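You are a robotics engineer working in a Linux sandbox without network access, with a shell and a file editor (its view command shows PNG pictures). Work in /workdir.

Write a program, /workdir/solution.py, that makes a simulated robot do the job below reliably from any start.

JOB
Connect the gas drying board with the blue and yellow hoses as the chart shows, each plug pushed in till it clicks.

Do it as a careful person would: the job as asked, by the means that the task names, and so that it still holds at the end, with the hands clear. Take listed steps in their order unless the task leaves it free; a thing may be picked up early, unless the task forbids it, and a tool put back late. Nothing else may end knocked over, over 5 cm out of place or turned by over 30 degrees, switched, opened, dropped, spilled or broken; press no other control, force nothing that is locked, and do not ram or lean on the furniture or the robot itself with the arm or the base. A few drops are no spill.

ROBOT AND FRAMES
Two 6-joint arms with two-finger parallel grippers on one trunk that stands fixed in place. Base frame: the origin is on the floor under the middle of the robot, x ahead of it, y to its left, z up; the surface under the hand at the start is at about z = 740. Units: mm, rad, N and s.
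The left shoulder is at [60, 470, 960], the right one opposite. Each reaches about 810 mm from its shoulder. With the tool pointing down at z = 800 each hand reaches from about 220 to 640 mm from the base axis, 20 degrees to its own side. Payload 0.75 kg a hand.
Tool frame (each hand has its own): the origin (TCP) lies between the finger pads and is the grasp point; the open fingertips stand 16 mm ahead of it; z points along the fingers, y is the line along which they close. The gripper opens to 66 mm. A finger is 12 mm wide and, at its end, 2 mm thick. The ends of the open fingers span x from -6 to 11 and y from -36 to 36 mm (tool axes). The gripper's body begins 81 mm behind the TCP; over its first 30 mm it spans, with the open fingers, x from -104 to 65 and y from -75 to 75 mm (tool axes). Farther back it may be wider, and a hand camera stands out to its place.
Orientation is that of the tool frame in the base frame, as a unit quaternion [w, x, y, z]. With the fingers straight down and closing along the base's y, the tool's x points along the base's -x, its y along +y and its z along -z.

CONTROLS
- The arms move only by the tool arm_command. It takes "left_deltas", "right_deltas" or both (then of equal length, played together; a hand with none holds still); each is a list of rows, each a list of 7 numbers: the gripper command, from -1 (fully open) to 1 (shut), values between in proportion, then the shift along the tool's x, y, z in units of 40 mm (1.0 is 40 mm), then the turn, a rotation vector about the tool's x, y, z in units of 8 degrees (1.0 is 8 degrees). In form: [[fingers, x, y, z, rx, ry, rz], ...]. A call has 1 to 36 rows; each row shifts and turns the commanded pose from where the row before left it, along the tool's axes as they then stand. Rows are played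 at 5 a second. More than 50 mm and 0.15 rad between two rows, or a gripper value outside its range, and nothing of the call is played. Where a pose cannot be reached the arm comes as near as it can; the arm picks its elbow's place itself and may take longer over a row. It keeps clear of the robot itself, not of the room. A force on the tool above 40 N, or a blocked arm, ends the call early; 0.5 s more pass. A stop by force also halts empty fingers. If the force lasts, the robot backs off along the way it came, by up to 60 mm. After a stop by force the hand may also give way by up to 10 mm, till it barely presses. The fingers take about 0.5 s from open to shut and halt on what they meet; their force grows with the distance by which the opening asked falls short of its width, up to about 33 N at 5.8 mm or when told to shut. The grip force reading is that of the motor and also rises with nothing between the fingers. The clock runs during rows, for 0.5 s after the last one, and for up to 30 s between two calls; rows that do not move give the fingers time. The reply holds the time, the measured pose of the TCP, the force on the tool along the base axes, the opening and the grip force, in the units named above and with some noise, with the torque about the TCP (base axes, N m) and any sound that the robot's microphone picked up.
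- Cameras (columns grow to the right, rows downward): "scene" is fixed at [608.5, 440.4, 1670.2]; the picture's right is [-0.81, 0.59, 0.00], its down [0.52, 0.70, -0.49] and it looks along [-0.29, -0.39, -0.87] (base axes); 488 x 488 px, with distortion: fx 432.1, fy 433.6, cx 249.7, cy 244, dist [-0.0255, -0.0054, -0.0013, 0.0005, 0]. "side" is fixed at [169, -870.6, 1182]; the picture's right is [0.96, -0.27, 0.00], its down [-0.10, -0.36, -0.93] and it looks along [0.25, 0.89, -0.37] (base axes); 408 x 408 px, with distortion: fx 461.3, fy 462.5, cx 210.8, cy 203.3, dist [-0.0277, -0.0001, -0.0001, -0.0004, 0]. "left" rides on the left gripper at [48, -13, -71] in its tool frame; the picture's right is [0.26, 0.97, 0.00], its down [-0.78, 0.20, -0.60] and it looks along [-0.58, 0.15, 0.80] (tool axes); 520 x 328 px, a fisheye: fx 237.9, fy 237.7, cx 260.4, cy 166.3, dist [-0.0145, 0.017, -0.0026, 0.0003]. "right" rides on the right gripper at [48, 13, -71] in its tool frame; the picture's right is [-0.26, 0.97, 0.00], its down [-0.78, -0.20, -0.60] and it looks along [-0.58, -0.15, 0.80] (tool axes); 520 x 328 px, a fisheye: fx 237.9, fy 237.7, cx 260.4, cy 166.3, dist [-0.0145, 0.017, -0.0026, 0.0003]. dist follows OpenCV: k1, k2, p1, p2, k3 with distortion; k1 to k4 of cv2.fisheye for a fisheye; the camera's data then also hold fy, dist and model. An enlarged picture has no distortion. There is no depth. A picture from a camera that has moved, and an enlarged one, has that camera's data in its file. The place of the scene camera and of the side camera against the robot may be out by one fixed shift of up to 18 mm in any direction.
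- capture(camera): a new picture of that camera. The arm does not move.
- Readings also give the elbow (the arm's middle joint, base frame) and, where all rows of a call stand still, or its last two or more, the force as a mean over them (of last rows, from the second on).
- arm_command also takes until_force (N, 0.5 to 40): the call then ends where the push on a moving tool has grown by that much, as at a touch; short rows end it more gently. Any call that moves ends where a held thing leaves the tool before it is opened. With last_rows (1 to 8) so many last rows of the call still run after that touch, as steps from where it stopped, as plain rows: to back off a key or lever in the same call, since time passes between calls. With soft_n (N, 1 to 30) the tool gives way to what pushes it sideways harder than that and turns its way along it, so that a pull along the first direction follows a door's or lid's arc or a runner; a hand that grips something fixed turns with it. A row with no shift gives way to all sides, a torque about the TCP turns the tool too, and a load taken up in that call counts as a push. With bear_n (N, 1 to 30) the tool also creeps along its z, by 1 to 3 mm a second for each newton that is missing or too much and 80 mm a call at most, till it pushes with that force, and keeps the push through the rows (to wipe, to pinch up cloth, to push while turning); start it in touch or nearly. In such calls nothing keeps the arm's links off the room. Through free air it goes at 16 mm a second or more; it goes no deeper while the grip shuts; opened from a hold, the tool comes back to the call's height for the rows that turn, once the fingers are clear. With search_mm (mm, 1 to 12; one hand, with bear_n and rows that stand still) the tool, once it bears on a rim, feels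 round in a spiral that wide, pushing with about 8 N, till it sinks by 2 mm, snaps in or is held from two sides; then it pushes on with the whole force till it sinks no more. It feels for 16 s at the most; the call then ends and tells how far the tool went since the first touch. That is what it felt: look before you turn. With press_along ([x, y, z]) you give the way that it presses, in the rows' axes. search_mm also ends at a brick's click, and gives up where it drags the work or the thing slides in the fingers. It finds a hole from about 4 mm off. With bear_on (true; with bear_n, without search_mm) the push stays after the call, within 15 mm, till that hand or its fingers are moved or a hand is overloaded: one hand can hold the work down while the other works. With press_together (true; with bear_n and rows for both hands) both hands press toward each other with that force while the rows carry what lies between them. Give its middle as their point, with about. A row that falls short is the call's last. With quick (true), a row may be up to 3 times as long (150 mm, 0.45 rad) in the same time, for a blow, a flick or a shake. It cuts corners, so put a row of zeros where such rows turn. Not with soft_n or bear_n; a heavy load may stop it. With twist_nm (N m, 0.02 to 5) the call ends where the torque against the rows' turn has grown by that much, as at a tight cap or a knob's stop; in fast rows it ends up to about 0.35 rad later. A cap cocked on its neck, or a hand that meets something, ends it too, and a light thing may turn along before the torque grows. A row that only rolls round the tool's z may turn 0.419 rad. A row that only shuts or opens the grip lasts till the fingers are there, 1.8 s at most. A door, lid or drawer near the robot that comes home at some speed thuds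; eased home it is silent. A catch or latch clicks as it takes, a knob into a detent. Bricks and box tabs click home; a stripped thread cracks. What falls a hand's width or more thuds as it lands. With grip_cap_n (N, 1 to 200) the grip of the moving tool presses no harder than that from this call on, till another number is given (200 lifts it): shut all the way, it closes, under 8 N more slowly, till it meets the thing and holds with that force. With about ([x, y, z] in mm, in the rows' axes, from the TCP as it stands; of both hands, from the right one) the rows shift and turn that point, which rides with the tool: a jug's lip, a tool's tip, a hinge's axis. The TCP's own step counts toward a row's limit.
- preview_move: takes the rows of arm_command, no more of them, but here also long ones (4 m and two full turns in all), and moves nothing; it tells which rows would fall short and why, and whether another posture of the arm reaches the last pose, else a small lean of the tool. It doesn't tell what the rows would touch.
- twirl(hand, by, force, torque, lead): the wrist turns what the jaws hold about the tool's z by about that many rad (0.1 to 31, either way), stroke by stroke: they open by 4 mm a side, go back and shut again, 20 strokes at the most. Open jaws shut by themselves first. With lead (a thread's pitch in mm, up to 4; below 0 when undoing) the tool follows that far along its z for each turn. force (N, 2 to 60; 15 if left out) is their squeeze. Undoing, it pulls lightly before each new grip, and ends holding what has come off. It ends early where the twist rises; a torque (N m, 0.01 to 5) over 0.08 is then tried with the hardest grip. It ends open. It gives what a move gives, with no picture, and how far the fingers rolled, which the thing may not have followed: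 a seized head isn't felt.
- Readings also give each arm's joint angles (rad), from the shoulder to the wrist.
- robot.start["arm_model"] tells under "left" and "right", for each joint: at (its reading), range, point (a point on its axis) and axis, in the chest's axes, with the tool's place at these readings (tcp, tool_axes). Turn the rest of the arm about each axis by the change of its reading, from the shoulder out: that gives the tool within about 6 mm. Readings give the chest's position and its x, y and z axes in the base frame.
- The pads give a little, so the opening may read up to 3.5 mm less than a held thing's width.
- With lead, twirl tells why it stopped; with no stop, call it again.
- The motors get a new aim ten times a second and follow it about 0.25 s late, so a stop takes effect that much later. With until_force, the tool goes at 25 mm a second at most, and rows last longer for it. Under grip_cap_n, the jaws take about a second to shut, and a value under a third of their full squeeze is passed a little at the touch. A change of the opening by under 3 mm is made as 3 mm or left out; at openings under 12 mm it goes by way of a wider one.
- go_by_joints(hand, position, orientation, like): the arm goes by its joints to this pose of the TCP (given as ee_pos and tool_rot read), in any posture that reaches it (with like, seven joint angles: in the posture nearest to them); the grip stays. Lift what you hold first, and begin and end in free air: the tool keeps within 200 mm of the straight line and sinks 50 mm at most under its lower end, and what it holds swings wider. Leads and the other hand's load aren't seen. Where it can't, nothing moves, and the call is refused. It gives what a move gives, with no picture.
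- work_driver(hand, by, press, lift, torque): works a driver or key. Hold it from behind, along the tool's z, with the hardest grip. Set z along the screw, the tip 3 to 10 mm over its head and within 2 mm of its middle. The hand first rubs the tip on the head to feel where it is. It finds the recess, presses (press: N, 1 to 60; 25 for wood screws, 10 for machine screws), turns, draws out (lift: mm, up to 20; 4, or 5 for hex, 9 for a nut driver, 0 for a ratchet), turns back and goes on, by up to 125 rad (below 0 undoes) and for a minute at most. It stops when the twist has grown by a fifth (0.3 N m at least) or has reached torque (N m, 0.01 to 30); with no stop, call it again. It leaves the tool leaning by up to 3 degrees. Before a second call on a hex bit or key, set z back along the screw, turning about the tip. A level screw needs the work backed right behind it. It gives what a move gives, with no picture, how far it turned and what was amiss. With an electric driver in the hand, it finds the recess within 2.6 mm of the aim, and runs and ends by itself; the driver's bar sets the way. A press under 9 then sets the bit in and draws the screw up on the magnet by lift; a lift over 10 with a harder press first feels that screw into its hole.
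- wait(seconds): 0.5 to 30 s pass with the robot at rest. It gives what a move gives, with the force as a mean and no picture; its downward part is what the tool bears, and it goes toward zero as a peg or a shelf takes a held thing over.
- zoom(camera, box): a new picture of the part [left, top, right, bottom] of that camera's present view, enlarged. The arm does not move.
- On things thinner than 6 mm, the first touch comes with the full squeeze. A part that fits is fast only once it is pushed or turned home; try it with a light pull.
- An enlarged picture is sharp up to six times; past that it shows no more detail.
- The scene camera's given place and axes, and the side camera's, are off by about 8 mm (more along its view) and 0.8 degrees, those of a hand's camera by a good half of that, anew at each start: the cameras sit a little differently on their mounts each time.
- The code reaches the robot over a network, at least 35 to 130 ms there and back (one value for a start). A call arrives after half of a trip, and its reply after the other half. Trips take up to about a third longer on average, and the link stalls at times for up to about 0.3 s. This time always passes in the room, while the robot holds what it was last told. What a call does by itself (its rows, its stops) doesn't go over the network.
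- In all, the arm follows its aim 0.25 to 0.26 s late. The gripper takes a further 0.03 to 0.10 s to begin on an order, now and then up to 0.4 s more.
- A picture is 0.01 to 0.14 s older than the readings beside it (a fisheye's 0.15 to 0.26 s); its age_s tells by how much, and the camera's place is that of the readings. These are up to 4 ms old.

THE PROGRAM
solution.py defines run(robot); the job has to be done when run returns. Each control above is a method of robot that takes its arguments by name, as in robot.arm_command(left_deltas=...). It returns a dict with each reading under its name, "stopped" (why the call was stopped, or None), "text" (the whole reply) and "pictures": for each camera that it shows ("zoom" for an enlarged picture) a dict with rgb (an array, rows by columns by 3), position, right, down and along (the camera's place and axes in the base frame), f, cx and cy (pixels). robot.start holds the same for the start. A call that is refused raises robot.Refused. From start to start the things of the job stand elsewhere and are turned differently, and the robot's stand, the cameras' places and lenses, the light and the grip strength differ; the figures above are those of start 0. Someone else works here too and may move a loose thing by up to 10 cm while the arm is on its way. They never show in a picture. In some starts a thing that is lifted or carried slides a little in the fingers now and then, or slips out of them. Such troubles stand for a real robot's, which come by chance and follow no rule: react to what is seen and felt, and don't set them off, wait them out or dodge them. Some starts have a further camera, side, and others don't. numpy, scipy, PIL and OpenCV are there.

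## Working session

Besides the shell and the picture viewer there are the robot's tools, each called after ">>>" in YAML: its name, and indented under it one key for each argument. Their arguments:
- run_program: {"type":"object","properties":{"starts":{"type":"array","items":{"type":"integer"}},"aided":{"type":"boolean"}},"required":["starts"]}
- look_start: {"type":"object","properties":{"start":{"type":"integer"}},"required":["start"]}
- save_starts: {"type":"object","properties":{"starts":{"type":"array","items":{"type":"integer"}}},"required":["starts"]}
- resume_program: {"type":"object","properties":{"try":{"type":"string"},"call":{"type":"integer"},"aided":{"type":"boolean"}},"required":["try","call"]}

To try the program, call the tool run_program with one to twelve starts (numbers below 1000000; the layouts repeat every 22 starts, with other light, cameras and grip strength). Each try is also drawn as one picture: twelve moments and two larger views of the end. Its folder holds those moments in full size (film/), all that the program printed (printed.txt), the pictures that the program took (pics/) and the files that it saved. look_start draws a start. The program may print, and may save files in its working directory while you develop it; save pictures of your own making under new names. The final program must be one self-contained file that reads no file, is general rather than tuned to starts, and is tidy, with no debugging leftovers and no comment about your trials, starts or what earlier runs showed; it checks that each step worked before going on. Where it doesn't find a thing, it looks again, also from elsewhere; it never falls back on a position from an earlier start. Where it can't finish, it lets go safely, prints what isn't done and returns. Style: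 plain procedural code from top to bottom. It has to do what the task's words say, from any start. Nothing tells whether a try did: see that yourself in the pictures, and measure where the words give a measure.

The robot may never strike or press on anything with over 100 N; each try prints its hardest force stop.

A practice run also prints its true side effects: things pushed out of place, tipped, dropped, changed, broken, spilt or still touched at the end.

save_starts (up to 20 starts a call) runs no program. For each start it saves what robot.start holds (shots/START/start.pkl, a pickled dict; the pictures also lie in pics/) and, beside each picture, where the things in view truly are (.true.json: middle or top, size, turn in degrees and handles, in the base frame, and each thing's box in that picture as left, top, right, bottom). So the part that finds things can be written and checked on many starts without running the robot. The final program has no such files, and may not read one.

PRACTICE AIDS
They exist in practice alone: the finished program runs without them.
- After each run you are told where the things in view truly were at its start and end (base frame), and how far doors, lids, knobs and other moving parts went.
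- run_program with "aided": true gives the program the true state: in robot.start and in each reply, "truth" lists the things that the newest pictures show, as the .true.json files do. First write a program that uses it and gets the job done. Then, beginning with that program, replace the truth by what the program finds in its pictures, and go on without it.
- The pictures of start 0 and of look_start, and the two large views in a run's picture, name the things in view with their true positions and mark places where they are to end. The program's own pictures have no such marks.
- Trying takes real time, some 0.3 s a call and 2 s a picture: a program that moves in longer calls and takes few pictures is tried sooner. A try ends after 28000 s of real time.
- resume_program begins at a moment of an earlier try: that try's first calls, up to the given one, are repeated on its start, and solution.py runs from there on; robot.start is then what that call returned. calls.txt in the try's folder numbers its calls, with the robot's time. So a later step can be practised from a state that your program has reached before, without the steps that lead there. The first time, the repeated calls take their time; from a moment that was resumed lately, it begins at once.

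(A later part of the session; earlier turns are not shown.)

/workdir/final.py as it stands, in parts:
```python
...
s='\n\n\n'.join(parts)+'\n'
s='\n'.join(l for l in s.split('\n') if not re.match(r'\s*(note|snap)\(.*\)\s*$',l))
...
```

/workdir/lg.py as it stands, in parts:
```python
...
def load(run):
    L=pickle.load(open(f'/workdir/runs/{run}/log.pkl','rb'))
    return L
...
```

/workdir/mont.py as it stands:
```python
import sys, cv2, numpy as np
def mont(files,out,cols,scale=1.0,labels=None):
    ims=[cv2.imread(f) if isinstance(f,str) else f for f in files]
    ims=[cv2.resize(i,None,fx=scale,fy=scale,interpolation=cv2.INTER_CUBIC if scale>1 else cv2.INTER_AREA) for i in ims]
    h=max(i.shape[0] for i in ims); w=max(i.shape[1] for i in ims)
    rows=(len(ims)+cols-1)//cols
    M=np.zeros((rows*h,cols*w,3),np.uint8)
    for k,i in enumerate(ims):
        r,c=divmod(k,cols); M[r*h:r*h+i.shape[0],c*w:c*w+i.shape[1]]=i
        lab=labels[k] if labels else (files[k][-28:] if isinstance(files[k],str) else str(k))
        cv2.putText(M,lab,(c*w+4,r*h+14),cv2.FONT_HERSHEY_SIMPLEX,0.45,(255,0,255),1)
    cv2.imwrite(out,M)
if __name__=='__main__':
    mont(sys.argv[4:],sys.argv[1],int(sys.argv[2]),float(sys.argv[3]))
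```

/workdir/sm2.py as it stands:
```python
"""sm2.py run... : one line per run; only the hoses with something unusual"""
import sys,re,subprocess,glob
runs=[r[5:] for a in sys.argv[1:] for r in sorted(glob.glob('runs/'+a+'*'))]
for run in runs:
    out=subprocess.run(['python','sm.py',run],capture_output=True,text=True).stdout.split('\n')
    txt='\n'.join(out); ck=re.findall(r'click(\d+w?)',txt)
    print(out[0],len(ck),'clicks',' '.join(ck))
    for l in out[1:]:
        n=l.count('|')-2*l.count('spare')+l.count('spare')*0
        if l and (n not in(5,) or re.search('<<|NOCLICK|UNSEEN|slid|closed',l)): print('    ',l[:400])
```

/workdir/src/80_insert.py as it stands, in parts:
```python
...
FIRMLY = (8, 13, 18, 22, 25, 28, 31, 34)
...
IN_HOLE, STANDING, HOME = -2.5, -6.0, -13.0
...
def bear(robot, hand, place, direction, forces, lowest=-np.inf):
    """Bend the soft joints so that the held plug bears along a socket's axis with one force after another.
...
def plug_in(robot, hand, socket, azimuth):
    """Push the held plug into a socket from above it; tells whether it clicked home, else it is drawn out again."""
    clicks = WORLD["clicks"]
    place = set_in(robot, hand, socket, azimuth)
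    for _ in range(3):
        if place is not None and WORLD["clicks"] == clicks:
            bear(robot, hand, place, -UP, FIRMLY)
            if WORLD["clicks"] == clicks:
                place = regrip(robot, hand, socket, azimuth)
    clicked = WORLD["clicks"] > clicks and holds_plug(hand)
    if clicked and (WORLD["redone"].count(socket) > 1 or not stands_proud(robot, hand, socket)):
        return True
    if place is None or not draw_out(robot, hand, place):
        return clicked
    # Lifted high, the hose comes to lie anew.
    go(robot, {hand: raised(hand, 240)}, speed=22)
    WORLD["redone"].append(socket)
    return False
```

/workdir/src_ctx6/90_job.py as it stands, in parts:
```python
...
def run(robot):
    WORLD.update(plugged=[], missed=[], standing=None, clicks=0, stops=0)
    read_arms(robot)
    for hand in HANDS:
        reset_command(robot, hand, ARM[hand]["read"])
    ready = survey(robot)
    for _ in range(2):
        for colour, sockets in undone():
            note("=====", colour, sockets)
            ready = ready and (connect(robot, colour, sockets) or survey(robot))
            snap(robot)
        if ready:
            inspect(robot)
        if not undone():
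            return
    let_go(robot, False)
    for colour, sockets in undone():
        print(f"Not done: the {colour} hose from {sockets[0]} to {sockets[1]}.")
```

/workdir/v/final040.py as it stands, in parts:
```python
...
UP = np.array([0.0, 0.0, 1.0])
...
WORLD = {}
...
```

>>> run_program:
  starts: [154,158,161,162,163,164,170,172,183,185,186,194]

```text
start 154: the program ran to its end; ended at 1107 s after 593 calls; force stops 3, the hardest at 48 N; side effects: none; picture: runs/042_start154/film.png
truly, at the start (base frame, mm): blue gas hose middle [355.0, 364.0, 743.0]; blue hose plug middle [314.0, 275.0, 747.0], turned 163.0 degrees; blue hose plug middle [353.0, 266.0, 747.0], turned -8.0 degrees; blue gas hose middle [346.0, -363.0, 743.0]; blue hose plug middle [312.0, -270.0, 747.0], turned 12.0 degrees; blue hose plug middle [351.0, -264.0, 747.0], turned -175.0 degrees; blue gas hose middle [534.0, 353.0, 743.0]; blue hose plug middle [498.0, 261.0, 747.0], turned 165.0 degrees; blue hose plug middle [538.0, 254.0, 747.0], turned -5.0 degrees; blue gas hose middle [554.0, -400.0, 743.0]; blue hose plug middle [528.0, -305.0, 747.0], turned 6.0 degrees; blue hose plug middle [568.0, -303.0, 747.0], turned -180.0 degrees; blue gas hose middle [631.0, 327.0, 743.0]; blue hose plug middle [600.0, 234.0, 747.0], turned 169.0 degrees; blue hose plug middle [640.0, 229.0, 747.0], turned -2.0 degrees; yellow gas hose middle [455.0, 349.0, 743.0]
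truly, at the end (base frame, mm): blue gas hose middle [493.0, 23.0, 875.0]; blue hose plug middle [409.0, 9.0, 800.0], turned 13.0 degrees; blue hose plug middle [508.0, 87.0, 855.0], turned -176.0 degrees; blue gas hose middle [437.0, -110.0, 873.0]; blue hose plug middle [399.0, -81.0, 800.0], turned 146.0 degrees; blue hose plug middle [392.0, -137.0, 800.0], turned -5.0 degrees; blue gas hose middle [526.0, -22.0, 871.0]; blue hose plug middle [504.0, 54.0, 855.0], turned 165.0 degrees; blue hose plug middle [486.0, -111.0, 855.0], turned -15.0 degrees; blue gas hose middle [465.0, -123.0, 858.0]; blue hose plug middle [482.0, -145.0, 855.0], turned -7.0 degrees; blue hose plug middle [403.0, -47.0, 800.0], turned -171.0 degrees; blue gas hose middle [460.0, 111.0, 843.0]; blue hose plug middle [422.0, 132.0, 800.0], turned 173.0 degrees; blue hose plug middle [412.0, 43.0, 800.0], turned -13.0 degrees; yellow gas hose middle [500.0, 63.0, 867.0]

start 158: the program ran to its end; ended at 986 s after 513 calls; force stops 0; side effects: none; picture: runs/042_start158/film.png
truly, at the start (base frame, mm): blue gas hose middle [234.0, 316.0, 742.0]; blue hose plug middle [263.0, 222.0, 747.0], turned -151.0 degrees; blue hose plug middle [298.0, 242.0, 747.0], turned -151.0 degrees; blue gas hose middle [312.0, -423.0, 743.0]; blue hose plug middle [290.0, -327.0, 747.0], turned 4.0 degrees; blue hose plug middle [330.0, -326.0, 747.0], turned 178.0 degrees; blue gas hose middle [442.0, 315.0, 743.0]; blue hose plug middle [432.0, 217.0, 747.0], turned -178.0 degrees; blue hose plug middle [472.0, 222.0, 747.0], turned 11.0 degrees; blue gas hose middle [500.0, -393.0, 743.0]; blue hose plug middle [463.0, -302.0, 747.0], turned 14.0 degrees; blue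 hose plug middle [502.0, -294.0, 747.0], turned -172.0 degrees; blue gas hose middle [586.0, 353.0, 743.0]; blue hose plug middle [531.0, 271.0, 747.0], turned 153.0 degrees; blue hose plug middle [568.0, 256.0, 747.0], turned -18.0 degrees; yellow gas hose middle [366.0, 316.0, 743.0]
truly, at the end (base frame, mm): blue gas hose middle [441.0, 100.0, 868.0]; blue hose plug middle [397.0, 51.0, 800.0], turned 43.0 degrees; blue hose plug middle [394.0, 141.0, 801.0], turned 168.0 degrees; blue gas hose middle [446.0, -91.0, 870.0]; blue hose plug middle [402.0, -73.0, 800.0], turned 152.0 degrees; blue hose plug middle [404.0, -129.0, 800.0], turned 5.0 degrees; blue gas hose middle [522.0, -4.0, 922.0]; blue hose plug middle [493.0, -90.0, 855.0], turned 16.0 degrees; blue hose plug middle [486.0, 76.0, 855.0], turned 177.0 degrees; blue gas hose middle [473.0, -104.0, 857.0]; blue hose plug middle [494.0, -124.0, 855.0], turned 2.0 degrees; blue hose plug middle [401.0, -39.0, 800.0], turned -155.0 degrees; blue gas hose middle [468.0, 89.0, 858.0]; blue hose plug middle [485.0, 110.0, 855.0], turned 180.0 degrees; blue hose plug middle [399.0, 17.0, 800.0], turned -15.0 degrees; yellow gas hose middle [413.0, 28.0, 833.0]

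start 161: the program ran to its end; ended at 1057 s after 575 calls; force stops 0; side effects: none; picture: runs/042_start161/film.png
truly, at the start (base frame, mm): blue gas hose middle [307.0, 450.0, 743.0]; blue hose plug middle [254.0, 365.0, 747.0], turned -16.0 degrees; blue hose plug middle [293.0, 354.0, 747.0], turned -19.0 degrees; blue gas hose middle [332.0, -249.0, 745.0]; blue hose plug middle [276.0, -165.0, 747.0], turned 22.0 degrees; blue hose plug middle [312.0, -157.0, 747.0], turned 24.0 degrees; blue gas hose middle [469.0, 487.0, 743.0]; blue hose plug middle [444.0, 392.0, 747.0], turned 172.0 degrees; blue hose plug middle [484.0, 390.0, 747.0], turned 1.0 degrees; blue gas hose middle [475.0, -238.0, 743.0]; blue hose plug middle [439.0, -147.0, 747.0], turned 13.0 degrees; blue hose plug middle [478.0, -140.0, 747.0], turned -173.0 degrees; blue gas hose middle [615.0, 493.0, 743.0]; blue hose plug middle [590.0, 397.0, 747.0], turned 172.0 degrees; blue hose plug middle [630.0, 395.0, 747.0], turned 2.0 degrees; yellow gas hose middle [410.0, 489.0, 745.0]
truly, at the end (base frame, mm): blue gas hose middle [432.0, 246.0, 850.0]; blue hose plug middle [395.0, 281.0, 800.0], turned 9.0 degrees; blue hose plug middle [392.0, 191.0, 800.0], turned 178.0 degrees; blue gas hose middle [415.0, 44.0, 883.0]; blue hose plug middle [387.0, 67.0, 800.0], turned 161.0 degrees; blue hose plug middle [384.0, 11.0, 800.0], turned -3.0 degrees; blue gas hose middle [509.0, 135.0, 873.0]; blue hose plug middle [483.0, 208.0, 855.0], turned 171.0 degrees; blue hose plug middle [476.0, 42.0, 855.0], turned -1.0 degrees; blue gas hose middle [469.0, 75.0, 871.0]; blue hose plug middle [388.0, 101.0, 800.0], turned 164.0 degrees; blue hose plug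 middle [474.0, 8.0, 855.0], turned 3.0 degrees; blue gas hose middle [450.0, 230.0, 847.0]; blue hose plug middle [484.0, 242.0, 855.0], turned -180.0 degrees; blue hose plug middle [391.0, 157.0, 800.0], turned 29.0 degrees; yellow gas hose middle [439.0, 173.0, 854.0]

start 162: the program ran to its end; ended at 1126 s after 581 calls; force stops 0; side effects: none; picture: runs/042_start162/film.png
truly, at the start (base frame, mm): blue gas hose middle [321.0, 451.0, 743.0]; blue hose plug middle [322.0, 352.0, 747.0], turned -172.0 degrees; blue hose plug middle [361.0, 361.0, 747.0], turned 17.0 degrees; blue gas hose middle [325.0, -253.0, 743.0]; blue hose plug middle [311.0, -156.0, 747.0], turned 0.0 degrees; blue hose plug middle [351.0, -158.0, 747.0], turned 174.0 degrees; blue gas hose middle [505.0, 430.0, 743.0]; blue hose plug middle [489.0, 333.0, 747.0], turned 178.0 degrees; blue hose plug middle [529.0, 335.0, 747.0], turned 7.0 degrees; blue gas hose middle [487.0, -283.0, 745.0]; blue hose plug middle [493.0, -184.0, 747.0], turned 168.0 degrees; blue hose plug middle [532.0, -196.0, 747.0], turned 165.0 degrees; blue gas hose middle [673.0, 418.0, 743.0]; blue hose plug middle [656.0, 321.0, 747.0], turned 177.0 degrees; blue hose plug middle [696.0, 323.0, 747.0], turned 6.0 degrees; yellow gas hose middle [423.0, 418.0, 743.0]
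truly, at the end (base frame, mm): blue gas hose middle [506.0, 144.0, 856.0]; blue hose plug middle [415.0, 121.0, 800.0], turned 63.0 degrees; blue hose plug middle [515.0, 198.0, 855.0], turned 158.0 degrees; blue gas hose middle [442.0, 0.0, 873.0]; blue hose plug middle [403.0, 31.0, 800.0], turned 155.0 degrees; blue hose plug middle [396.0, -24.0, 800.0], turned -10.0 degrees; blue gas hose middle [526.0, 90.0, 868.0]; blue hose plug middle [511.0, 164.0, 856.0], turned 168.0 degrees; blue hose plug middle [490.0, -1.0, 855.0], turned -12.0 degrees; blue gas hose middle [472.0, -2.0, 861.0]; blue hose plug middle [485.0, -35.0, 855.0], turned -7.0 degrees; blue hose plug middle [407.0, 65.0, 800.0], turned -154.0 degrees; blue gas hose middle [463.0, 198.0, 846.0]; blue hose plug middle [419.0, 154.0, 800.0], turned -172.0 degrees; blue hose plug middle [430.0, 244.0, 800.0], turned -15.0 degrees; yellow gas hose middle [467.0, 121.0, 850.0]

start 163: the program ran to its end; ended at 972 s after 517 calls; force stops 0; side effects: none; picture: runs/042_start163/film.png
truly, at the start (base frame, mm): blue gas hose middle [308.0, 336.0, 743.0]; blue hose plug middle [261.0, 249.0, 747.0], turned 159.0 degrees; blue hose plug middle [299.0, 238.0, 747.0], turned -8.0 degrees; blue gas hose middle [316.0, -364.0, 743.0]; blue hose plug middle [260.0, -284.0, 747.0], turned 26.0 degrees; blue hose plug middle [297.0, -268.0, 747.0], turned -160.0 degrees; blue gas hose middle [445.0, 356.0, 743.0]; blue hose plug middle [450.0, 258.0, 747.0], turned -170.0 degrees; blue hose plug middle [489.0, 268.0, 747.0], turned 19.0 degrees; blue gas hose middle [477.0, -383.0, 743.0]; blue hose plug middle [463.0, -286.0, 747.0], turned -1.0 degrees; blue hose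 plug middle [503.0, -289.0, 747.0], turned 173.0 degrees; blue gas hose middle [542.0, 329.0, 743.0]; blue hose plug middle [562.0, 233.0, 747.0], turned -161.0 degrees; blue hose plug middle [599.0, 248.0, 747.0], turned 28.0 degrees; yellow gas hose middle [371.0, 359.0, 755.0]
truly, at the end (base frame, mm): blue gas hose middle [392.0, 93.0, 871.0]; blue hose plug middle [352.0, 46.0, 800.0], turned 16.0 degrees; blue hose plug middle [349.0, 136.0, 800.0], turned -179.0 degrees; blue gas hose middle [398.0, -103.0, 874.0]; blue hose plug middle [356.0, -78.0, 800.0], turned 155.0 degrees; blue hose plug middle [358.0, -134.0, 800.0], turned 2.0 degrees; blue gas hose middle [478.0, -1.0, 877.0]; blue hose plug middle [441.0, 70.0, 855.0], turned 174.0 degrees; blue hose plug middle [447.0, -95.0, 855.0], turned -14.0 degrees; blue gas hose middle [413.0, -99.0, 852.0]; blue hose plug middle [448.0, -130.0, 855.0], turned 3.0 degrees; blue hose plug middle [355.0, -44.0, 800.0], turned -170.0 degrees; blue gas hose middle [420.0, 82.0, 860.0]; blue hose plug middle [440.0, 104.0, 855.0], turned 179.0 degrees; blue hose plug middle [353.0, 12.0, 800.0], turned -10.0 degrees; yellow gas hose middle [407.0, 83.0, 862.0]

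start 164: the program ran to its end; ended at 949 s after 506 calls; force stops 0; side effects: none; picture: runs/042_start164/film.png
truly, at the start (base frame, mm): blue gas hose middle [247.0, 330.0, 743.0]; blue hose plug middle [278.0, 237.0, 747.0], turned -150.0 degrees; blue hose plug middle [313.0, 257.0, 747.0], turned -151.0 degrees; blue gas hose middle [319.0, -402.0, 743.0]; blue hose plug middle [277.0, -313.0, 747.0], turned 16.0 degrees; blue hose plug middle [316.0, -303.0, 747.0], turned -170.0 degrees; blue gas hose middle [494.0, 323.0, 743.0]; blue hose plug middle [457.0, 232.0, 747.0], turned 164.0 degrees; blue hose plug middle [496.0, 225.0, 747.0], turned -6.0 degrees; blue gas hose middle [480.0, -400.0, 743.0]; blue hose plug middle [436.0, -313.0, 747.0], turned 18.0 degrees; blue hose plug middle [474.0, -302.0, 747.0], turned -168.0 degrees; blue gas hose middle [604.0, 336.0, 743.0]; blue hose plug middle [564.0, 247.0, 747.0], turned 163.0 degrees; blue hose plug middle [603.0, 238.0, 747.0], turned -8.0 degrees; yellow gas hose middle [372.0, 333.0, 743.0]
truly, at the end (base frame, mm): blue gas hose middle [405.0, 107.0, 867.0]; blue hose plug middle [362.0, 59.0, 800.0], turned 25.0 degrees; blue hose plug middle [358.0, 149.0, 800.0], turned 170.0 degrees; blue gas hose middle [411.0, -94.0, 873.0]; blue hose plug middle [367.0, -65.0, 800.0], turned 155.0 degrees; blue hose plug middle [369.0, -121.0, 800.0], turned 3.0 degrees; blue gas hose middle [490.0, 14.0, 878.0]; blue hose plug middle [451.0, 84.0, 855.0], turned -175.0 degrees; blue hose plug middle [458.0, -82.0, 855.0], turned -21.0 degrees; blue gas hose middle [446.0, -86.0, 860.0]; blue hose plug middle [459.0, -116.0, 855.0], turned 18.0 degrees; blue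 hose plug middle [366.0, -31.0, 800.0], turned -135.0 degrees; blue gas hose middle [430.0, 98.0, 858.0]; blue hose plug middle [450.0, 118.0, 855.0], turned 178.0 degrees; blue hose plug middle [364.0, 25.0, 801.0], turned 7.0 degrees; yellow gas hose middle [378.0, 36.0, 831.0]

start 170: the program ran to its end; ended at 1031 s after 542 calls; force stops 0; side effects: none; picture: runs/042_start170/film.png
truly, at the start (base frame, mm): blue gas hose middle [312.0, 290.0, 743.0]; blue hose plug middle [259.0, 208.0, 747.0], turned 154.0 degrees; blue hose plug middle [297.0, 193.0, 747.0], turned -16.0 degrees; blue gas hose middle [277.0, -361.0, 744.0]; blue hose plug middle [267.0, -263.0, 747.0], turned -3.0 degrees; blue hose plug middle [290.0, -268.0, 747.0], turned 2.0 degrees; blue gas hose middle [450.0, 330.0, 745.0]; blue hose plug middle [448.0, 233.0, 747.0], turned -171.0 degrees; blue hose plug middle [483.0, 238.0, 747.0], turned -169.0 degrees; blue gas hose middle [502.0, -348.0, 743.0]; blue hose plug middle [468.0, -256.0, 747.0], turned 12.0 degrees; blue hose plug middle [508.0, -250.0, 747.0], turned -175.0 degrees; blue gas hose middle [588.0, 362.0, 743.0]; blue hose plug middle [545.0, 274.0, 747.0], turned 161.0 degrees; blue hose plug middle [584.0, 264.0, 747.0], turned -10.0 degrees; yellow gas hose middle [401.0, 339.0, 744.0]
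truly, at the end (base frame, mm): blue gas hose middle [433.0, 86.0, 867.0]; blue hose plug middle [391.0, 38.0, 801.0], turned 20.0 degrees; blue hose plug middle [386.0, 128.0, 800.0], turned 180.0 degrees; blue gas hose middle [439.0, -110.0, 875.0]; blue hose plug middle [397.0, -86.0, 800.0], turned 151.0 degrees; blue hose plug middle [399.0, -142.0, 801.0], turned 5.0 degrees; blue gas hose middle [516.0, -8.0, 873.0]; blue hose plug middle [479.0, 63.0, 855.0], turned 164.0 degrees; blue hose plug middle [488.0, -102.0, 855.0], turned -16.0 degrees; blue gas hose middle [462.0, -119.0, 856.0]; blue hose plug middle [489.0, -136.0, 855.0], turned 18.0 degrees; blue hose plug middle [395.0, -52.0, 800.0], turned 180.0 degrees; blue gas hose middle [453.0, 77.0, 859.0]; blue hose plug middle [478.0, 97.0, 855.0], turned -167.0 degrees; blue hose plug middle [392.0, 4.0, 800.0], turned -10.0 degrees; yellow gas hose middle [466.0, 79.0, 868.0]

start 172: the program ran to its end; ended at 956 s after 499 calls; force stops 0; side effects: none; picture: runs/042_start172/film.png
truly, at the start (base frame, mm): blue gas hose middle [311.0, 341.0, 743.0]; blue hose plug middle [263.0, 255.0, 747.0], turned 158.0 degrees; blue hose plug middle [301.0, 243.0, 747.0], turned -13.0 degrees; blue gas hose middle [303.0, -371.0, 743.0]; blue hose plug middle [268.0, -279.0, 747.0], turned 12.0 degrees; blue hose plug middle [308.0, -273.0, 747.0], turned -174.0 degrees; blue gas hose middle [435.0, 369.0, 744.0]; blue hose plug middle [440.0, 273.0, 747.0], turned 12.0 degrees; blue hose plug middle [474.0, 277.0, 747.0], turned 13.0 degrees; blue gas hose middle [445.0, -363.0, 743.0]; blue hose plug middle [457.0, -263.0, 747.0], turned -12.0 degrees; blue hose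 plug middle [493.0, -281.0, 747.0], turned 163.0 degrees; blue gas hose middle [608.0, 339.0, 743.0]; blue hose plug middle [556.0, 256.0, 747.0], turned 155.0 degrees; blue hose plug middle [593.0, 242.0, 747.0], turned -16.0 degrees; yellow gas hose middle [383.0, 369.0, 744.0]
truly, at the end (base frame, mm): blue gas hose middle [388.0, 99.0, 868.0]; blue hose plug middle [350.0, 47.0, 801.0], turned 22.0 degrees; blue hose plug middle [338.0, 136.0, 800.0], turned -173.0 degrees; blue gas hose middle [413.0, -100.0, 874.0]; blue hose plug middle [368.0, -76.0, 801.0], turned 153.0 degrees; blue hose plug middle [375.0, -131.0, 800.0], turned 9.0 degrees; blue gas hose middle [480.0, 14.0, 877.0]; blue hose plug middle [437.0, 80.0, 856.0], turned -167.0 degrees; blue hose plug middle [460.0, -84.0, 855.0], turned -10.0 degrees; blue gas hose middle [422.0, -115.0, 845.0]; blue hose plug middle [464.0, -118.0, 855.0], turned 9.0 degrees; blue hose plug middle [363.0, -42.0, 800.0], turned -166.0 degrees; blue gas hose middle [415.0, 93.0, 858.0]; blue hose plug middle [432.0, 114.0, 855.0], turned -163.0 degrees; blue hose plug middle [355.0, 14.0, 801.0], turned -4.0 degrees; yellow gas hose middle [366.0, 25.0, 835.0]

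start 183: the program ran to its end; ended at 1054 s after 559 calls; force stops 0; side effects: none; picture: runs/042_start183/film.png
truly, at the start (base frame, mm): blue gas hose middle [307.0, 450.0, 743.0]; blue hose plug middle [254.0, 365.0, 747.0], turned -16.0 degrees; blue hose plug middle [293.0, 354.0, 747.0], turned -19.0 degrees; blue gas hose middle [332.0, -249.0, 745.0]; blue hose plug middle [276.0, -165.0, 747.0], turned 22.0 degrees; blue hose plug middle [312.0, -157.0, 747.0], turned 24.0 degrees; blue gas hose middle [469.0, 487.0, 743.0]; blue hose plug middle [444.0, 392.0, 747.0], turned 172.0 degrees; blue hose plug middle [484.0, 390.0, 747.0], turned 1.0 degrees; blue gas hose middle [475.0, -238.0, 743.0]; blue hose plug middle [439.0, -147.0, 747.0], turned 13.0 degrees; blue hose plug middle [478.0, -140.0, 747.0], turned -173.0 degrees; blue gas hose middle [615.0, 493.0, 743.0]; blue hose plug middle [590.0, 397.0, 747.0], turned 172.0 degrees; blue hose plug middle [630.0, 395.0, 747.0], turned 2.0 degrees; yellow gas hose middle [410.0, 489.0, 745.0]
truly, at the end (base frame, mm): blue gas hose middle [429.0, 242.0, 858.0]; blue hose plug middle [395.0, 281.0, 800.0], turned 24.0 degrees; blue hose plug middle [392.0, 191.0, 800.0], turned -179.0 degrees; blue gas hose middle [426.0, 13.0, 850.0]; blue hose plug middle [387.0, 67.0, 800.0], turned -134.0 degrees; blue hose plug middle [384.0, 11.0, 800.0], turned -15.0 degrees; blue gas hose middle [510.0, 135.0, 873.0]; blue hose plug middle [483.0, 208.0, 855.0], turned 170.0 degrees; blue hose plug middle [476.0, 42.0, 855.0], turned -3.0 degrees; blue gas hose middle [470.0, 74.0, 871.0]; blue hose plug middle [388.0, 101.0, 800.0], turned 158.0 degrees; blue hose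 plug middle [474.0, 8.0, 855.0], turned 1.0 degrees; blue gas hose middle [454.0, 229.0, 857.0]; blue hose plug middle [485.0, 242.0, 856.0], turned -179.0 degrees; blue hose plug middle [391.0, 157.0, 800.0], turned 20.0 degrees; yellow gas hose middle [461.0, 185.0, 859.0]

start 185: the program ran to its end; ended at 953 s after 505 calls; force stops 0; side effects: none; picture: runs/042_start185/film.png
truly, at the start (base frame, mm): blue gas hose middle [308.0, 336.0, 743.0]; blue hose plug middle [261.0, 249.0, 747.0], turned 159.0 degrees; blue hose plug middle [299.0, 238.0, 747.0], turned -8.0 degrees; blue gas hose middle [316.0, -364.0, 743.0]; blue hose plug middle [260.0, -284.0, 747.0], turned 26.0 degrees; blue hose plug middle [297.0, -268.0, 747.0], turned -160.0 degrees; blue gas hose middle [445.0, 356.0, 743.0]; blue hose plug middle [450.0, 258.0, 747.0], turned -170.0 degrees; blue hose plug middle [489.0, 268.0, 747.0], turned 19.0 degrees; blue gas hose middle [477.0, -383.0, 743.0]; blue hose plug middle [463.0, -286.0, 747.0], turned -1.0 degrees; blue hose plug middle [503.0, -289.0, 747.0], turned 173.0 degrees; blue gas hose middle [542.0, 329.0, 743.0]; blue hose plug middle [562.0, 233.0, 747.0], turned -161.0 degrees; blue hose plug middle [599.0, 248.0, 747.0], turned 28.0 degrees; yellow gas hose middle [371.0, 359.0, 755.0]
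truly, at the end (base frame, mm): blue gas hose middle [394.0, 87.0, 869.0]; blue hose plug middle [352.0, 46.0, 800.0], turned 3.0 degrees; blue hose plug middle [349.0, 136.0, 800.0], turned 165.0 degrees; blue gas hose middle [385.0, -101.0, 886.0]; blue hose plug middle [357.0, -78.0, 801.0], turned 151.0 degrees; blue hose plug middle [358.0, -134.0, 801.0], turned 1.0 degrees; blue gas hose middle [482.0, -3.0, 880.0]; blue hose plug middle [441.0, 70.0, 855.0], turned 158.0 degrees; blue hose plug middle [447.0, -95.0, 855.0], turned -31.0 degrees; blue gas hose middle [412.0, -118.0, 857.0]; blue hose plug middle [448.0, -129.0, 855.0], turned 13.0 degrees; blue hose plug middle [355.0, -44.0, 800.0], turned 178.0 degrees; blue gas hose middle [425.0, 74.0, 865.0]; blue hose plug middle [440.0, 104.0, 856.0], turned -179.0 degrees; blue hose plug middle [353.0, 12.0, 800.0], turned -9.0 degrees; yellow gas hose middle [414.0, 78.0, 857.0]

start 186: the program ran to its end; ended at 973 s after 545 calls; force stops 0; side effects: none; picture: runs/042_start186/film.png
truly, at the start (base frame, mm): blue gas hose middle [247.0, 330.0, 743.0]; blue hose plug middle [278.0, 237.0, 747.0], turned -150.0 degrees; blue hose plug middle [313.0, 257.0, 747.0], turned -151.0 degrees; blue gas hose middle [319.0, -402.0, 743.0]; blue hose plug middle [277.0, -313.0, 747.0], turned 16.0 degrees; blue hose plug middle [316.0, -303.0, 747.0], turned -170.0 degrees; blue gas hose middle [494.0, 323.0, 743.0]; blue hose plug middle [457.0, 232.0, 747.0], turned 164.0 degrees; blue hose plug middle [496.0, 225.0, 747.0], turned -6.0 degrees; blue gas hose middle [480.0, -400.0, 743.0]; blue hose plug middle [436.0, -313.0, 747.0], turned 18.0 degrees; blue hose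 plug middle [474.0, -302.0, 747.0], turned -168.0 degrees; blue gas hose middle [604.0, 336.0, 743.0]; blue hose plug middle [564.0, 247.0, 747.0], turned 163.0 degrees; blue hose plug middle [603.0, 238.0, 747.0], turned -8.0 degrees; yellow gas hose middle [372.0, 333.0, 743.0]
truly, at the end (base frame, mm): blue gas hose middle [406.0, 107.0, 867.0]; blue hose plug middle [362.0, 59.0, 800.0], turned 24.0 degrees; blue hose plug middle [359.0, 149.0, 800.0], turned 173.0 degrees; blue gas hose middle [410.0, -91.0, 873.0]; blue hose plug middle [368.0, -65.0, 800.0], turned 155.0 degrees; blue hose plug middle [369.0, -121.0, 800.0], turned -1.0 degrees; blue gas hose middle [489.0, 13.0, 876.0]; blue hose plug middle [451.0, 84.0, 855.0], turned 176.0 degrees; blue hose plug middle [458.0, -82.0, 855.0], turned -16.0 degrees; blue gas hose middle [438.0, -96.0, 858.0]; blue hose plug middle [459.0, -116.0, 856.0], turned 4.0 degrees; blue hose plug middle [366.0, -31.0, 800.0], turned -160.0 degrees; blue gas hose middle [432.0, 97.0, 859.0]; blue hose plug middle [450.0, 118.0, 855.0], turned -180.0 degrees; blue hose plug middle [364.0, 25.0, 801.0], turned -10.0 degrees; yellow gas hose middle [379.0, 38.0, 833.0]

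start 194: the program ran to its end; ended at 935 s after 497 calls; force stops 0; side effects: none; picture: runs/042_start194/film.png
truly, at the start (base frame, mm): blue gas hose middle [311.0, 341.0, 743.0]; blue hose plug middle [263.0, 255.0, 747.0], turned 158.0 degrees; blue hose plug middle [301.0, 243.0, 747.0], turned -13.0 degrees; blue gas hose middle [302.0, -371.0, 743.0]; blue hose plug middle [268.0, -279.0, 747.0], turned 12.0 degrees; blue hose plug middle [307.0, -273.0, 747.0], turned -174.0 degrees; blue gas hose middle [435.0, 369.0, 744.0]; blue hose plug middle [440.0, 273.0, 747.0], turned 12.0 degrees; blue hose plug middle [474.0, 277.0, 747.0], turned 13.0 degrees; blue gas hose middle [445.0, -363.0, 743.0]; blue hose plug middle [457.0, -263.0, 747.0], turned -12.0 degrees; blue hose plug middle [493.0, -281.0, 747.0], turned 163.0 degrees; blue gas hose middle [608.0, 339.0, 743.0]; blue hose plug middle [556.0, 256.0, 747.0], turned 155.0 degrees; blue hose plug middle [593.0, 242.0, 747.0], turned -16.0 degrees; yellow gas hose middle [384.0, 369.0, 744.0]
truly, at the end (base frame, mm): blue gas hose middle [388.0, 98.0, 868.0]; blue hose plug middle [350.0, 47.0, 800.0], turned 20.0 degrees; blue hose plug middle [338.0, 136.0, 801.0], turned -173.0 degrees; blue gas hose middle [410.0, -100.0, 876.0]; blue hose plug middle [368.0, -76.0, 800.0], turned 158.0 degrees; blue hose plug middle [375.0, -131.0, 800.0], turned 10.0 degrees; blue gas hose middle [480.0, 14.0, 876.0]; blue hose plug middle [437.0, 80.0, 855.0], turned -165.0 degrees; blue hose plug middle [460.0, -84.0, 855.0], turned -11.0 degrees; blue gas hose middle [431.0, -111.0, 849.0]; blue hose plug middle [464.0, -118.0, 855.0], turned 12.0 degrees; blue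 hose plug middle [363.0, -42.0, 800.0], turned -180.0 degrees; blue gas hose middle [416.0, 92.0, 858.0]; blue hose plug middle [432.0, 114.0, 855.0], turned -175.0 degrees; blue hose plug middle [355.0, 13.0, 800.0], turned -4.0 degrees; yellow gas hose middle [366.0, 25.0, 833.0]
```

```bash
cd /workdir; python sm2.py 042 | sed 's/ slid@[0-9]*([^)]*)//g' | cut -c1-330; grep -c "room False" runs/042_*/notes.txt; grep -n -B8 -A6 STOPPED runs/042_start154/notes.txt | cut -c1-170
```

```text
## 042_start154  14 clicks 18w 18w 18w 18w 22 18w 22 22 18w 18w 18 18w 18w 18w
     232 METER OUT SILICA IN:  |232 |244l |257lr click22 |275l <<300STOPPat 40 N>> <<321STOPPat 48 N>> <<342STOPPat 46 N>> out |358l click22 |377
## 042_start158  14 clicks 18w 18w 22w 18w 18w 18w 22w 18w 22w 18w 18w 18w 18w 18w
     223 METER OUT SILICA IN:  |223 |239l |252lr click22w |271l |289l |296l click18w |313
## 042_start161  14 clicks 18w 22 18w 22w 22 22 18w 18w 22 22 22w 22 18w 22
     489 FILTER OUT OUTLET OVEN:  |489 |502r |515lr click18w |534r |541r click22 |562
## 042_start162  14 clicks 18w 18 22 18w 18w 18w 18w 22w 22w 22w 18w 18w 18w 18w
     168 AIR B CARBON IN:  |168 |182l |195lr click18w |213r spare |220r spare |236 out13.58 |248l click18w |268
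## 042_start163  14 clicks 22 18w 18w 22 22w 18w 18w 18w 18w 22w 22 22 22 18w
     158 AIR B CARBON IN:  |158 |174l |188lr click22w |208l click18w <<226STOPPshort>> |228
## 042_start164  14 clicks 22 18w 22 22 18w 22 18w 22w 22w 18w 18w 18w 22 18w
     427 AIR A METER IN:  |427 |441l |454lr click22 |473l click18w |491
## 042_start170  14 clicks 18w 18w 18w 22w 18w 18w 22 18w 22w 18w 22 18w 18w 22w
     30 SILICA OUT SIEVE IN:  |30 |46l |59lr click18w |79l click18w |97
     98 CARBON OUT OUTLET CELL:  |98 |111r |124lr |132lr click18w |150r |161r click22w |183
## 042_start172  14 clicks 18w 18w 22w 22 18w 18w 18 18w 18w 18w 18w 22 18w 18w
## 042_start183  14 clicks 18w 18w 22w 18w 18w 18w 22 18w 22w 22w 18w 22 18w 18w
     313 AIR A METER IN:  |313 |326l |339lr click22w |359r spare |374 out10.86 |386l click22w |407
     475 FILTER OUT OUTLET OVEN:  |475 |489r |501lr click18w |523r click18w |546
## 042_start185  14 clicks 22w 18w 18w 22 18w 22w 18w 18w 22 22 18w 18w 18w 22
## 042_start186  14 clicks 18w 18w 18w 22 18w 18w 18w 18w 18w 18w 18w 18w 18w 18w
     228 METER OUT SILICA IN:  |228 |242l |255lr click18w |273l click18w |290
     352 FILTER OUT OUTLET OVEN:  |352 |365r |378lr click18w |397r |418r click18w |445
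     446 AIR A METER IN:  |446 |459l |472lr |483lr click18w |506l click18w |530
## 042_start194  14 clicks 18w 22w 22w 22 18 22 22 18w 18w 18w 18w 22 18w 18w
runs/042_start154/notes.txt:0
runs/042_start158/notes.txt:0
runs/042_start161/notes.txt:0
runs/042_start162/notes.txt:0
runs/042_start163/notes.txt:0
runs/042_start164/notes.txt:0
runs/042_start170/notes.txt:0
runs/042_start172/notes.txt:0
runs/042_start183/notes.txt:0
runs/042_start185/notes.txt:0
runs/042_start186/notes.txt:0
runs/042_start194/notes.txt:0
209-292 bear 22 [ 0.32  1.95 26.15] [  1.01   0.12 -11.25] 0
210-293 wiggle 22 [-0.13  5.46 23.92] [  0.98   0.1  -12.44] 0
211-294 bear 25 [ 0.17  1.42 27.28] [  0.97   0.24 -12.36] 0
212-295 wiggle 25 [-1.93  5.51 26.33] [  0.9    0.34 -13.27] 0
213-296 bear 28 [ 0.13  0.63 28.9 ] [  0.69   0.51 -13.5 ] 0
214-297 wiggle 28 [ 0.25  2.14 26.54] [  1.22   0.47 -14.02] 0
215-298 bear 31 [ 2.29 -2.48 33.92] [  1.24   0.36 -14.3 ] 0
216-299 wiggle 31 [ 3.67 -0.62 27.89] [  0.4    0.19 -18.99] 0
217:300 STOPPED stopped in row 5 (left hand): the force on the tool passed its limit at 40 N (the readings are from after the stop); the commanded pose is now the measure
218-300 bear 34 [-1.28  1.25 39.68] [  0.6   -0.27 -18.41] 0
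219-302 socket SILICA IN True
220-302 held left 0.41 0.04 [-3.79 -1.64  5.5 ] [ 0.   -0.01  0.  ]
221-302 tip [  1.9    0.16 -11.18]
222-305 socket SILICA IN True
223-308 closed left 12.6
--
228-313 wiggle 18 [-2.08  3.76 17.22] [ -3.21  -0.38 -11.83] 0
229-314 bear 22 [-1.39 -1.45 23.32] [ -3.1   -0.34 -11.93] 0
230-315 wiggle 22 [-2.18  3.87 21.9 ] [ -3.11  -0.36 -12.24] 0
231-316 bear 25 [ 0.6  -2.64 26.74] [ -3.07  -0.33 -12.32] 0
232-317 wiggle 25 [-0.6   2.85 24.  ] [ -3.33  -0.23 -12.63] 0
233-318 bear 28 [ 0.16  1.15 30.37] [ -3.28  -0.21 -12.7 ] 0
234-319 wiggle 28 [ 3.12 -0.42 23.45] [ -3.82  -0.32 -18.35] 0
235-320 bear 31 [-1.12  1.17 38.7 ] [ -3.52  -0.42 -18.72] 0
236:321 STOPPED stopped in row 7 (left hand): the force on the tool passed its limit at 48 N (the readings are from after the stop); the commanded pose is now the measure
237-321 wiggle 31 [-1.5  4.4  0.6] [ -3.51  -0.72 -17.76] 0
238-323 socket SILICA IN True
239-323 held left 0.47 0.03 [-0.54 -1.25  5.3 ] [0.01 0.01 0.  ]
240-323 tip [  0.55  -0.26 -11.56]
241-326 socket SILICA IN True
242-329 closed left 12.6
--
247-334 wiggle 18 [-3.04  5.5  18.14] [  0.76  -0.08 -11.86] 0
248-335 bear 22 [-0.3   0.14 22.88] [  0.74   0.01 -11.99] 0
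249-336 wiggle 22 [-1.6   3.97 21.4 ] [  0.95   0.16 -12.27] 0
250-337 bear 25 [ 0.92 -1.09 26.63] [  0.94   0.21 -12.37] 0
251-338 wiggle 25 [ 0.12  2.03 23.77] [  0.99   0.14 -12.91] 0
252-339 bear 28 [ 3.07 -2.84 29.66] [  0.97   0.04 -13.01] 0
253-340 wiggle 28 [ 4.42 -1.24 23.66] [  0.7   -0.04 -18.12] 0
254-341 bear 31 [ 1.92 -1.31 36.21] [  0.89  -0.1  -18.43] 0
255:342 STOPPED stopped in row 7 (left hand): the force on the tool passed its limit at 46 N (the readings are from after the stop); the commanded pose is now the measure
256-342 wiggle 31 [-1.9  5.5 -0.7] [  0.58  -0.65 -17.77] 0
257-344 socket SILICA IN True
258-344 held left 0.46 0.07 [-0.6  -1.5   5.06] [ 0.02 -0.05 -0.  ]
259-344 tip [  0.2   -0.25 -11.11]
260-347 socket SILICA IN True
261-351 closed left 12.5
```

```bash
cd /workdir && sed -n 200,208p runs/042_start154/notes.txt | cut -c1-150; sed -n 262,290p runs/042_start154/notes.txt | cut -c1-150; grep -n -B4 -A6 STOPPED runs/042_start163/notes.txt | cut -c1-170; python pics.py v/a.png 4 0.4 042_start154:283,302,305,323,326,344,347,360 2>&1 | tail -1; head -20 pics.py
```

```text
281 held left 0.69 0.68 [-2.33 -1.07 -1.64] [ 0.   -0.02  0.  ]
281 tip [-1.29  1.33  5.65]
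281 room True
286 steer 0.53 [ 0.36 -0.39  2.1 ]
287 sunk [ 0.88 -0.01 -3.6 ] [-1.79  2.15  6.16]
288 bear 8 [-1.9   2.33  7.24] [ 0.71 -0.09 -4.7 ] 0
289 bear 13 [ 2.32 -2.44 11.69] [ 0.8  -0.13 -8.03] 0
290 bear 18 [ 1.68 -2.18 19.87] [ 1.05 -0.41 -9.25] 0
291 wiggle 18 [ 1.31  4.21 17.58] [  0.74   0.31 -11.14] 0
352 held left 0.59 0.08 [ 1.77 -1.19 -0.65] [ 0.02  0.03 -0.  ]
353 bear 8 [-1.94  2.03 -3.57] [  0.53   0.05 -10.73] 0
354 bear 13 [  0.77  -0.96 -12.3 ] [  0.35   0.02 -10.6 ] 0
355 bear 18 [ -1.7    1.87 -17.55] [  0.28  -0.04 -10.51] 0
356 wiggle 18 [-3.08  5.41 -0.96] [12.82 -2.32 21.14] 0
357 out [12.74 -1.31 18.8 ]
358 ----- ['SILICA IN'] ['left']
361 socket SILICA IN True
361 held left 0.65 0.39 [ 0.7  -1.31 -1.05] [ 0.01 -0.08 -0.  ]
361 tip [ 0.65  3.01 14.7 ]
361 room True
363 steer 0.78 [-0.46 -0.63  7.25]
364 socket SILICA IN True
364 held left 0.65 0.65 [ 0.95 -1.27 -1.  ] [ 0.01 -0.07 -0.  ]
364 tip [-0.49 -1.12  7.3 ]
364 room True
366 steer 0.21 [0.   0.21 3.68]
367 sunk [ 0.55 -0.4  -4.53] [-3.65  2.67  8.39]
368 bear 8 [-5.37  6.17  9.52] [ 0.45 -0.43 -5.31] 0
369 bear 13 [ 1.41 -1.18  9.47] [ 0.17 -0.09 -7.39] 0
370 bear 18 [-0.22  1.87 18.08] [ 0.47 -0.14 -8.96] 0
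371 wiggle 18 [ 0.46  3.12 15.76] [  0.39  -0.02 -10.23] 0
372 bear 22 [ 2.4  -1.38 23.78] [  0.73  -0.01 -13.43] 1
374 HEIGHT SILICA IN 0.45 0.48
377 ----- [] []
378 ===== blue ['AIR A', 'METER IN']
378 ----- ['AIR A', 'METER IN'] []
381 plugs left blue [638.42 233.83  81.02] [598.12 237.97  80.69]
381 step [ 0. -0. -0.]
157-220 bear 13 [-1.02  3.28 13.74] [-0.29 -0.06 -6.51] 0
158-221 bear 18 [-0.46  2.45 17.62] [-0.1   0.11 -7.56] 0
159-222 wiggle 18 [ 3.62  0.06 14.12] [ -0.26   0.19 -11.26] 1
160-224 HEIGHT AIR B 0.89 0.52
161:226 STOPPED short
162-228 ----- [] []
163-229 ===== blue ['METER OUT', 'SILICA IN']
164-229 ----- ['METER OUT', 'SILICA IN'] []
165-232 plugs left blue [606.36 242.69 112.72] [569.12 226.94 112.33] [304.85 234.29  74.26] [266.07 246.02  73.44]
166-232 step [ 0.  0. -0.]
167-239 down [-1.48 -0.19  1.71] [-12.85   4.41   9.23]
"""pics.py out cols scale run:call run:call ... (call numbers)"""
import sys,lg,cv2,numpy as np
from mont import mont
ims=[];lab=[];C={}
for a in sys.argv[4:]:
    run,calls=a.split(':')
    L=C.setdefault(run,None) or lg.load(run); C[run]=L
    for c in calls.split(','):
        c=int(c)
        while not (isinstance(L[c][2],dict) and L[c][2]['pictures']): c+=1
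        rgb=list(lg.dec(L[c][2])['pictures'].values())[0]['rgb']
        ims.append((255*(rgb[:,:,::-1]/255.)**0.75).astype(np.uint8)); lab.append(f'{run[4:]}:{c}')
mont(ims,sys.argv[1],int(sys.argv[2]),float(sys.argv[3]),lab)
```

```bash
cd /workdir && python pics.py v/a.png 4 0.8 042_start154:281,302,305,323,347,352,364,374; python -c "
import cv2;print(cv2.imread('/workdir/v/a.png').shape)"; python - <<'EOF'
import lg
L=lg.load('042_start163')
for c in (225,226):
    print(L[c][0], L[c][2]['text'][:500] if isinstance(L[c][2],dict) else L[c][2])
EOF
```

```text
(832, 1664, 3)
arm_command time: 424.0
left_ee_pos: [343.9, 106.2, 810.7]
left_tool_rot: [0.507, 0.145, 0.847, -0.071]
left_wrist_force: [1.2, -0.4, -0.3]
left_mean force: [0.42, -1.73, -1.2]
left_ft_torque: [0.06, 0.25, 0.01]
left_width: 27.3
left_gripper_force: 0.0
left_joint angles: [1.211, 0.567, 0.0, 2.161, -1.991, 0.855, 2.681]
left_elbow: [134.0, 272.1, 1181.1]
right_ee_pos: [340.0, -370.8, 1045.7]
right_tool_rot: [-0.005, 0.012, 0.999, 0.03]
right_wrist_force: [1.8, 0.9, -0.9]
right_mean force: [2.46, 1.09, -0.32]
arm_command time: 425.8
left_ee_pos: [283.3, 129.6, 839.7]
left_tool_rot: [0.503, 0.146, 0.85, -0.058]
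left_wrist_force: [3.8, -7.4, -8.6]
left_ft_torque: [-0.01, 0.14, -0.11]
left_width: 27.3
left_gripper_force: 0.1
left_joint angles: [1.381, 0.412, 0.0, 2.311, -1.784, 0.918, 2.615]
left_elbow: [93.0, 299.1, 1210.9]
left hand out of reach, approached as far as the arm can: row 6 (row 6: the arm would meet the robot's body; short by 3.0 mm and 0.0 rad)
right_ee_pos: [339.6, -370.7, 1045.5]
right_tool_rot: [
```

View /workdir/v/a.png

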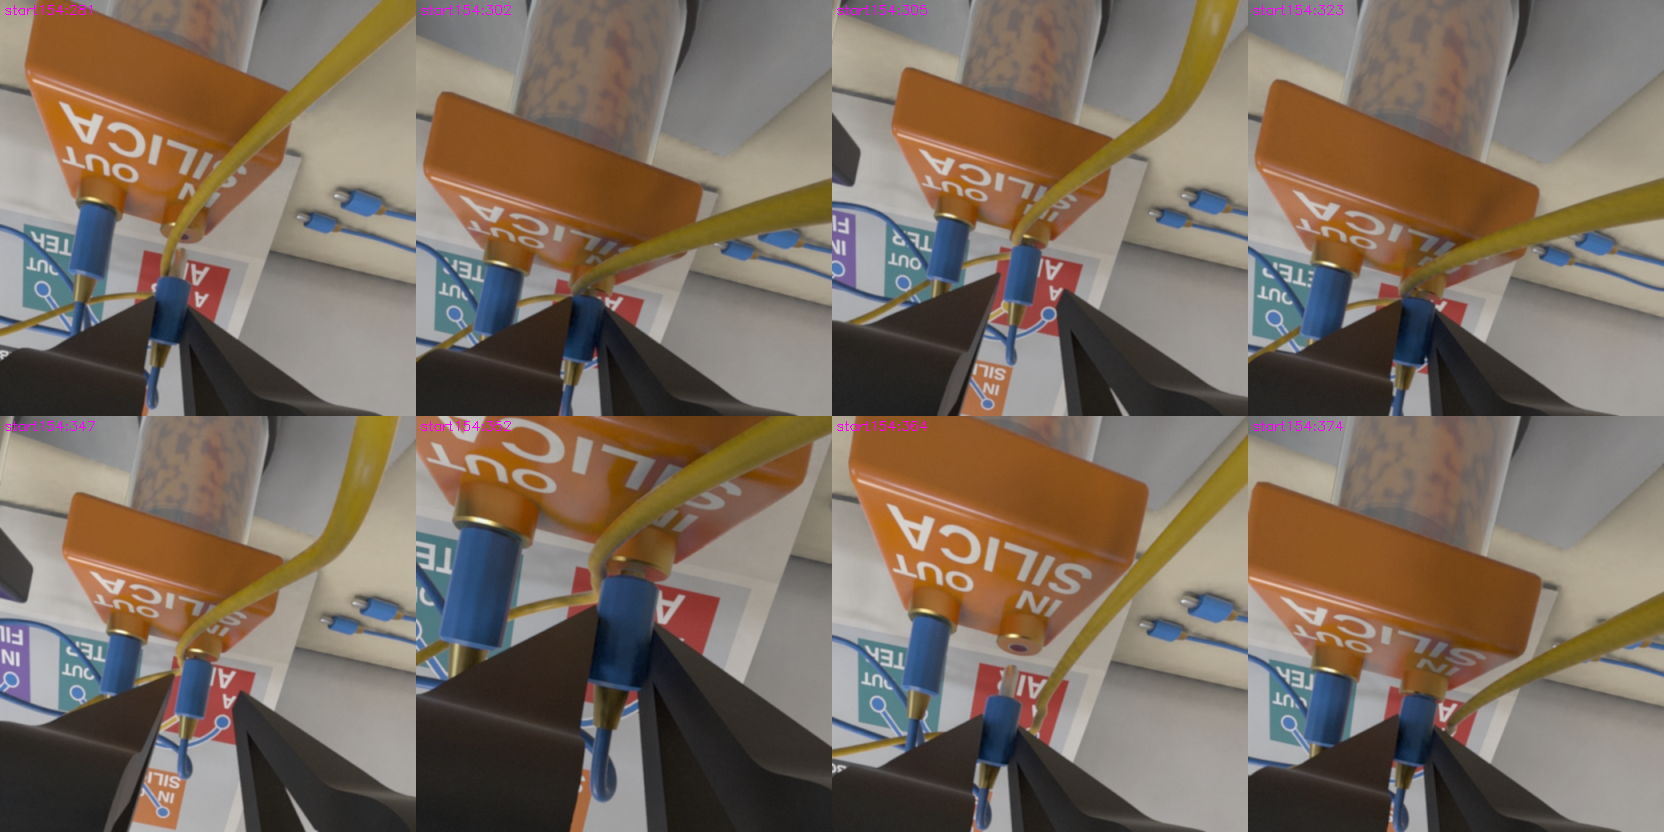

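```bash
cd /workdir && cat > t68.py <<'EOF'
import glob,re,numpy as np,collections
rows=[];tries=collections.Counter()
for f in sorted(glob.glob('runs/03[0-9]_*/notes.txt')+glob.glob('runs/04[0-9]_*/notes.txt')):
    seq=[];n=0
    for line in open(f):
        m=re.match(r'(\d+) (bear|wiggle) (\d+) \[([^\]]*)\] \[([^\]]*)\] (\d+)',line)
        if m:
            F=float(m[4].split()[2]); z=float(m[5].split()[2])
            if m[2]=='bear' and m[3]=='8': seq=[]; n+=1
            seq.append((m[2],int(m[3]),F,z,int(m[6])))
            if int(m[6]) and F>0:
                tries[n]+=1; n=0
                # heights at the ends of earlier force steps
                ends=[s for s,t in zip(seq,seq[1:]) if t[0]=='bear']
                low=min([s[3] for s in ends],default=0)
                rows.append((low,f.split('/')[1],m[1],seq[-1][1]))
        elif ' sunk ' in line: n=0
rows.sort(); print(len(rows)); print(rows[:14]); print(tries); print(collections.Counter(r[3] for r in rows))
EOF
python t68.py
```

```text
989
[(-12.92, '042_start164', '215', 22), (-12.7, '036_start100', '308', 22), (-12.7, '037_start100', '308', 22), (-12.65, '038_start122', '539', 22), (-12.63, '036_start100', '437', 22), (-12.49, '041_start141', '296', 28), (-12.43, '042_start183', '289', 22), (-12.39, '038_start118', '90', 22), (-12.35, '038_start121', '316', 25), (-12.29, '036_start101', '332', 22), (-12.29, '041_start146', '422', 22), (-12.24, '032_start15', '288', 31), (-12.23, '042_start162', '137', 22), (-12.21, '034_start68', '220', 22)]
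Counter({1: 986, 2: 3})
Counter({18: 669, 22: 302, 25: 14, 28: 3, 31: 1})
```

```bash
cd /workdir && python - <<'EOF'
p='src/80_insert.py'; s=open(p).read()
old='''    for _ in range(3):
        if place is not None and WORLD["clicks"] == clicks:
            bear(robot, hand, place, -UP, FIRMLY)
'''
new='''    for _ in range(2):
        if place is not None and WORLD["clicks"] == clicks:
            # If the hand sinks lower than this, it is sliding down the plug.
            bear(robot, hand, place, -UP, FIRMLY, HOME - 3)
'''
assert old in s; s=s.replace(old,new,1); open(p,'w').write(s)
EOF
python final.py; python -m pyflakes solution.py; wc -l solution.py; diff v/final040.py solution.py; awk 'length>120' solution.py | wc -l; grep -n -E "note\(|snap\(|open\(|pickle|truth" solution.py
```

```text
unused ['run'] dups set()
unused in plug_scores {'row'}
1847 lines
1847 solution.py
1346a1347,1352
> def has_room(hand, socket, azimuth):
>     """Whether the hand has room to push the plug home from this azimuth, as it sits in the fingers now."""
>     q = inverse(hand, *upright(ARM[hand]["held"], socket_place(socket) + HOME * UP, azimuth))
>     return q is not None and room_left(hand, q) > -3
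> 
> 
1420c1426
<         if place is None:
---
>         if place is None or not has_room(hand, socket, azimuth):
1488c1494
<     for _ in range(3):
---
>     for _ in range(2):
1490c1496,1497
<             bear(robot, hand, place, -UP, FIRMLY)
---
>             # If the hand sinks lower than this, it is sliding down the plug.
>             bear(robot, hand, place, -UP, FIRMLY, HOME - 3)
1676c1683
<     azimuth, height = ways[0][1], tip_now(hand)[2] - place[2]
---
>     azimuth, offset = ways[0][1], tip_now(hand) - place
1690c1697
<     there = np.linalg.norm((tip_now(hand) - place)[:2]) < 25 and height < 60
---
>     there = np.linalg.norm(offset[:2]) < 25 and offset[2] < 60 and np.abs(angles_now(hand) - low[hand]).max() < 0.35
0
python3.13: No module named pyflakes
```

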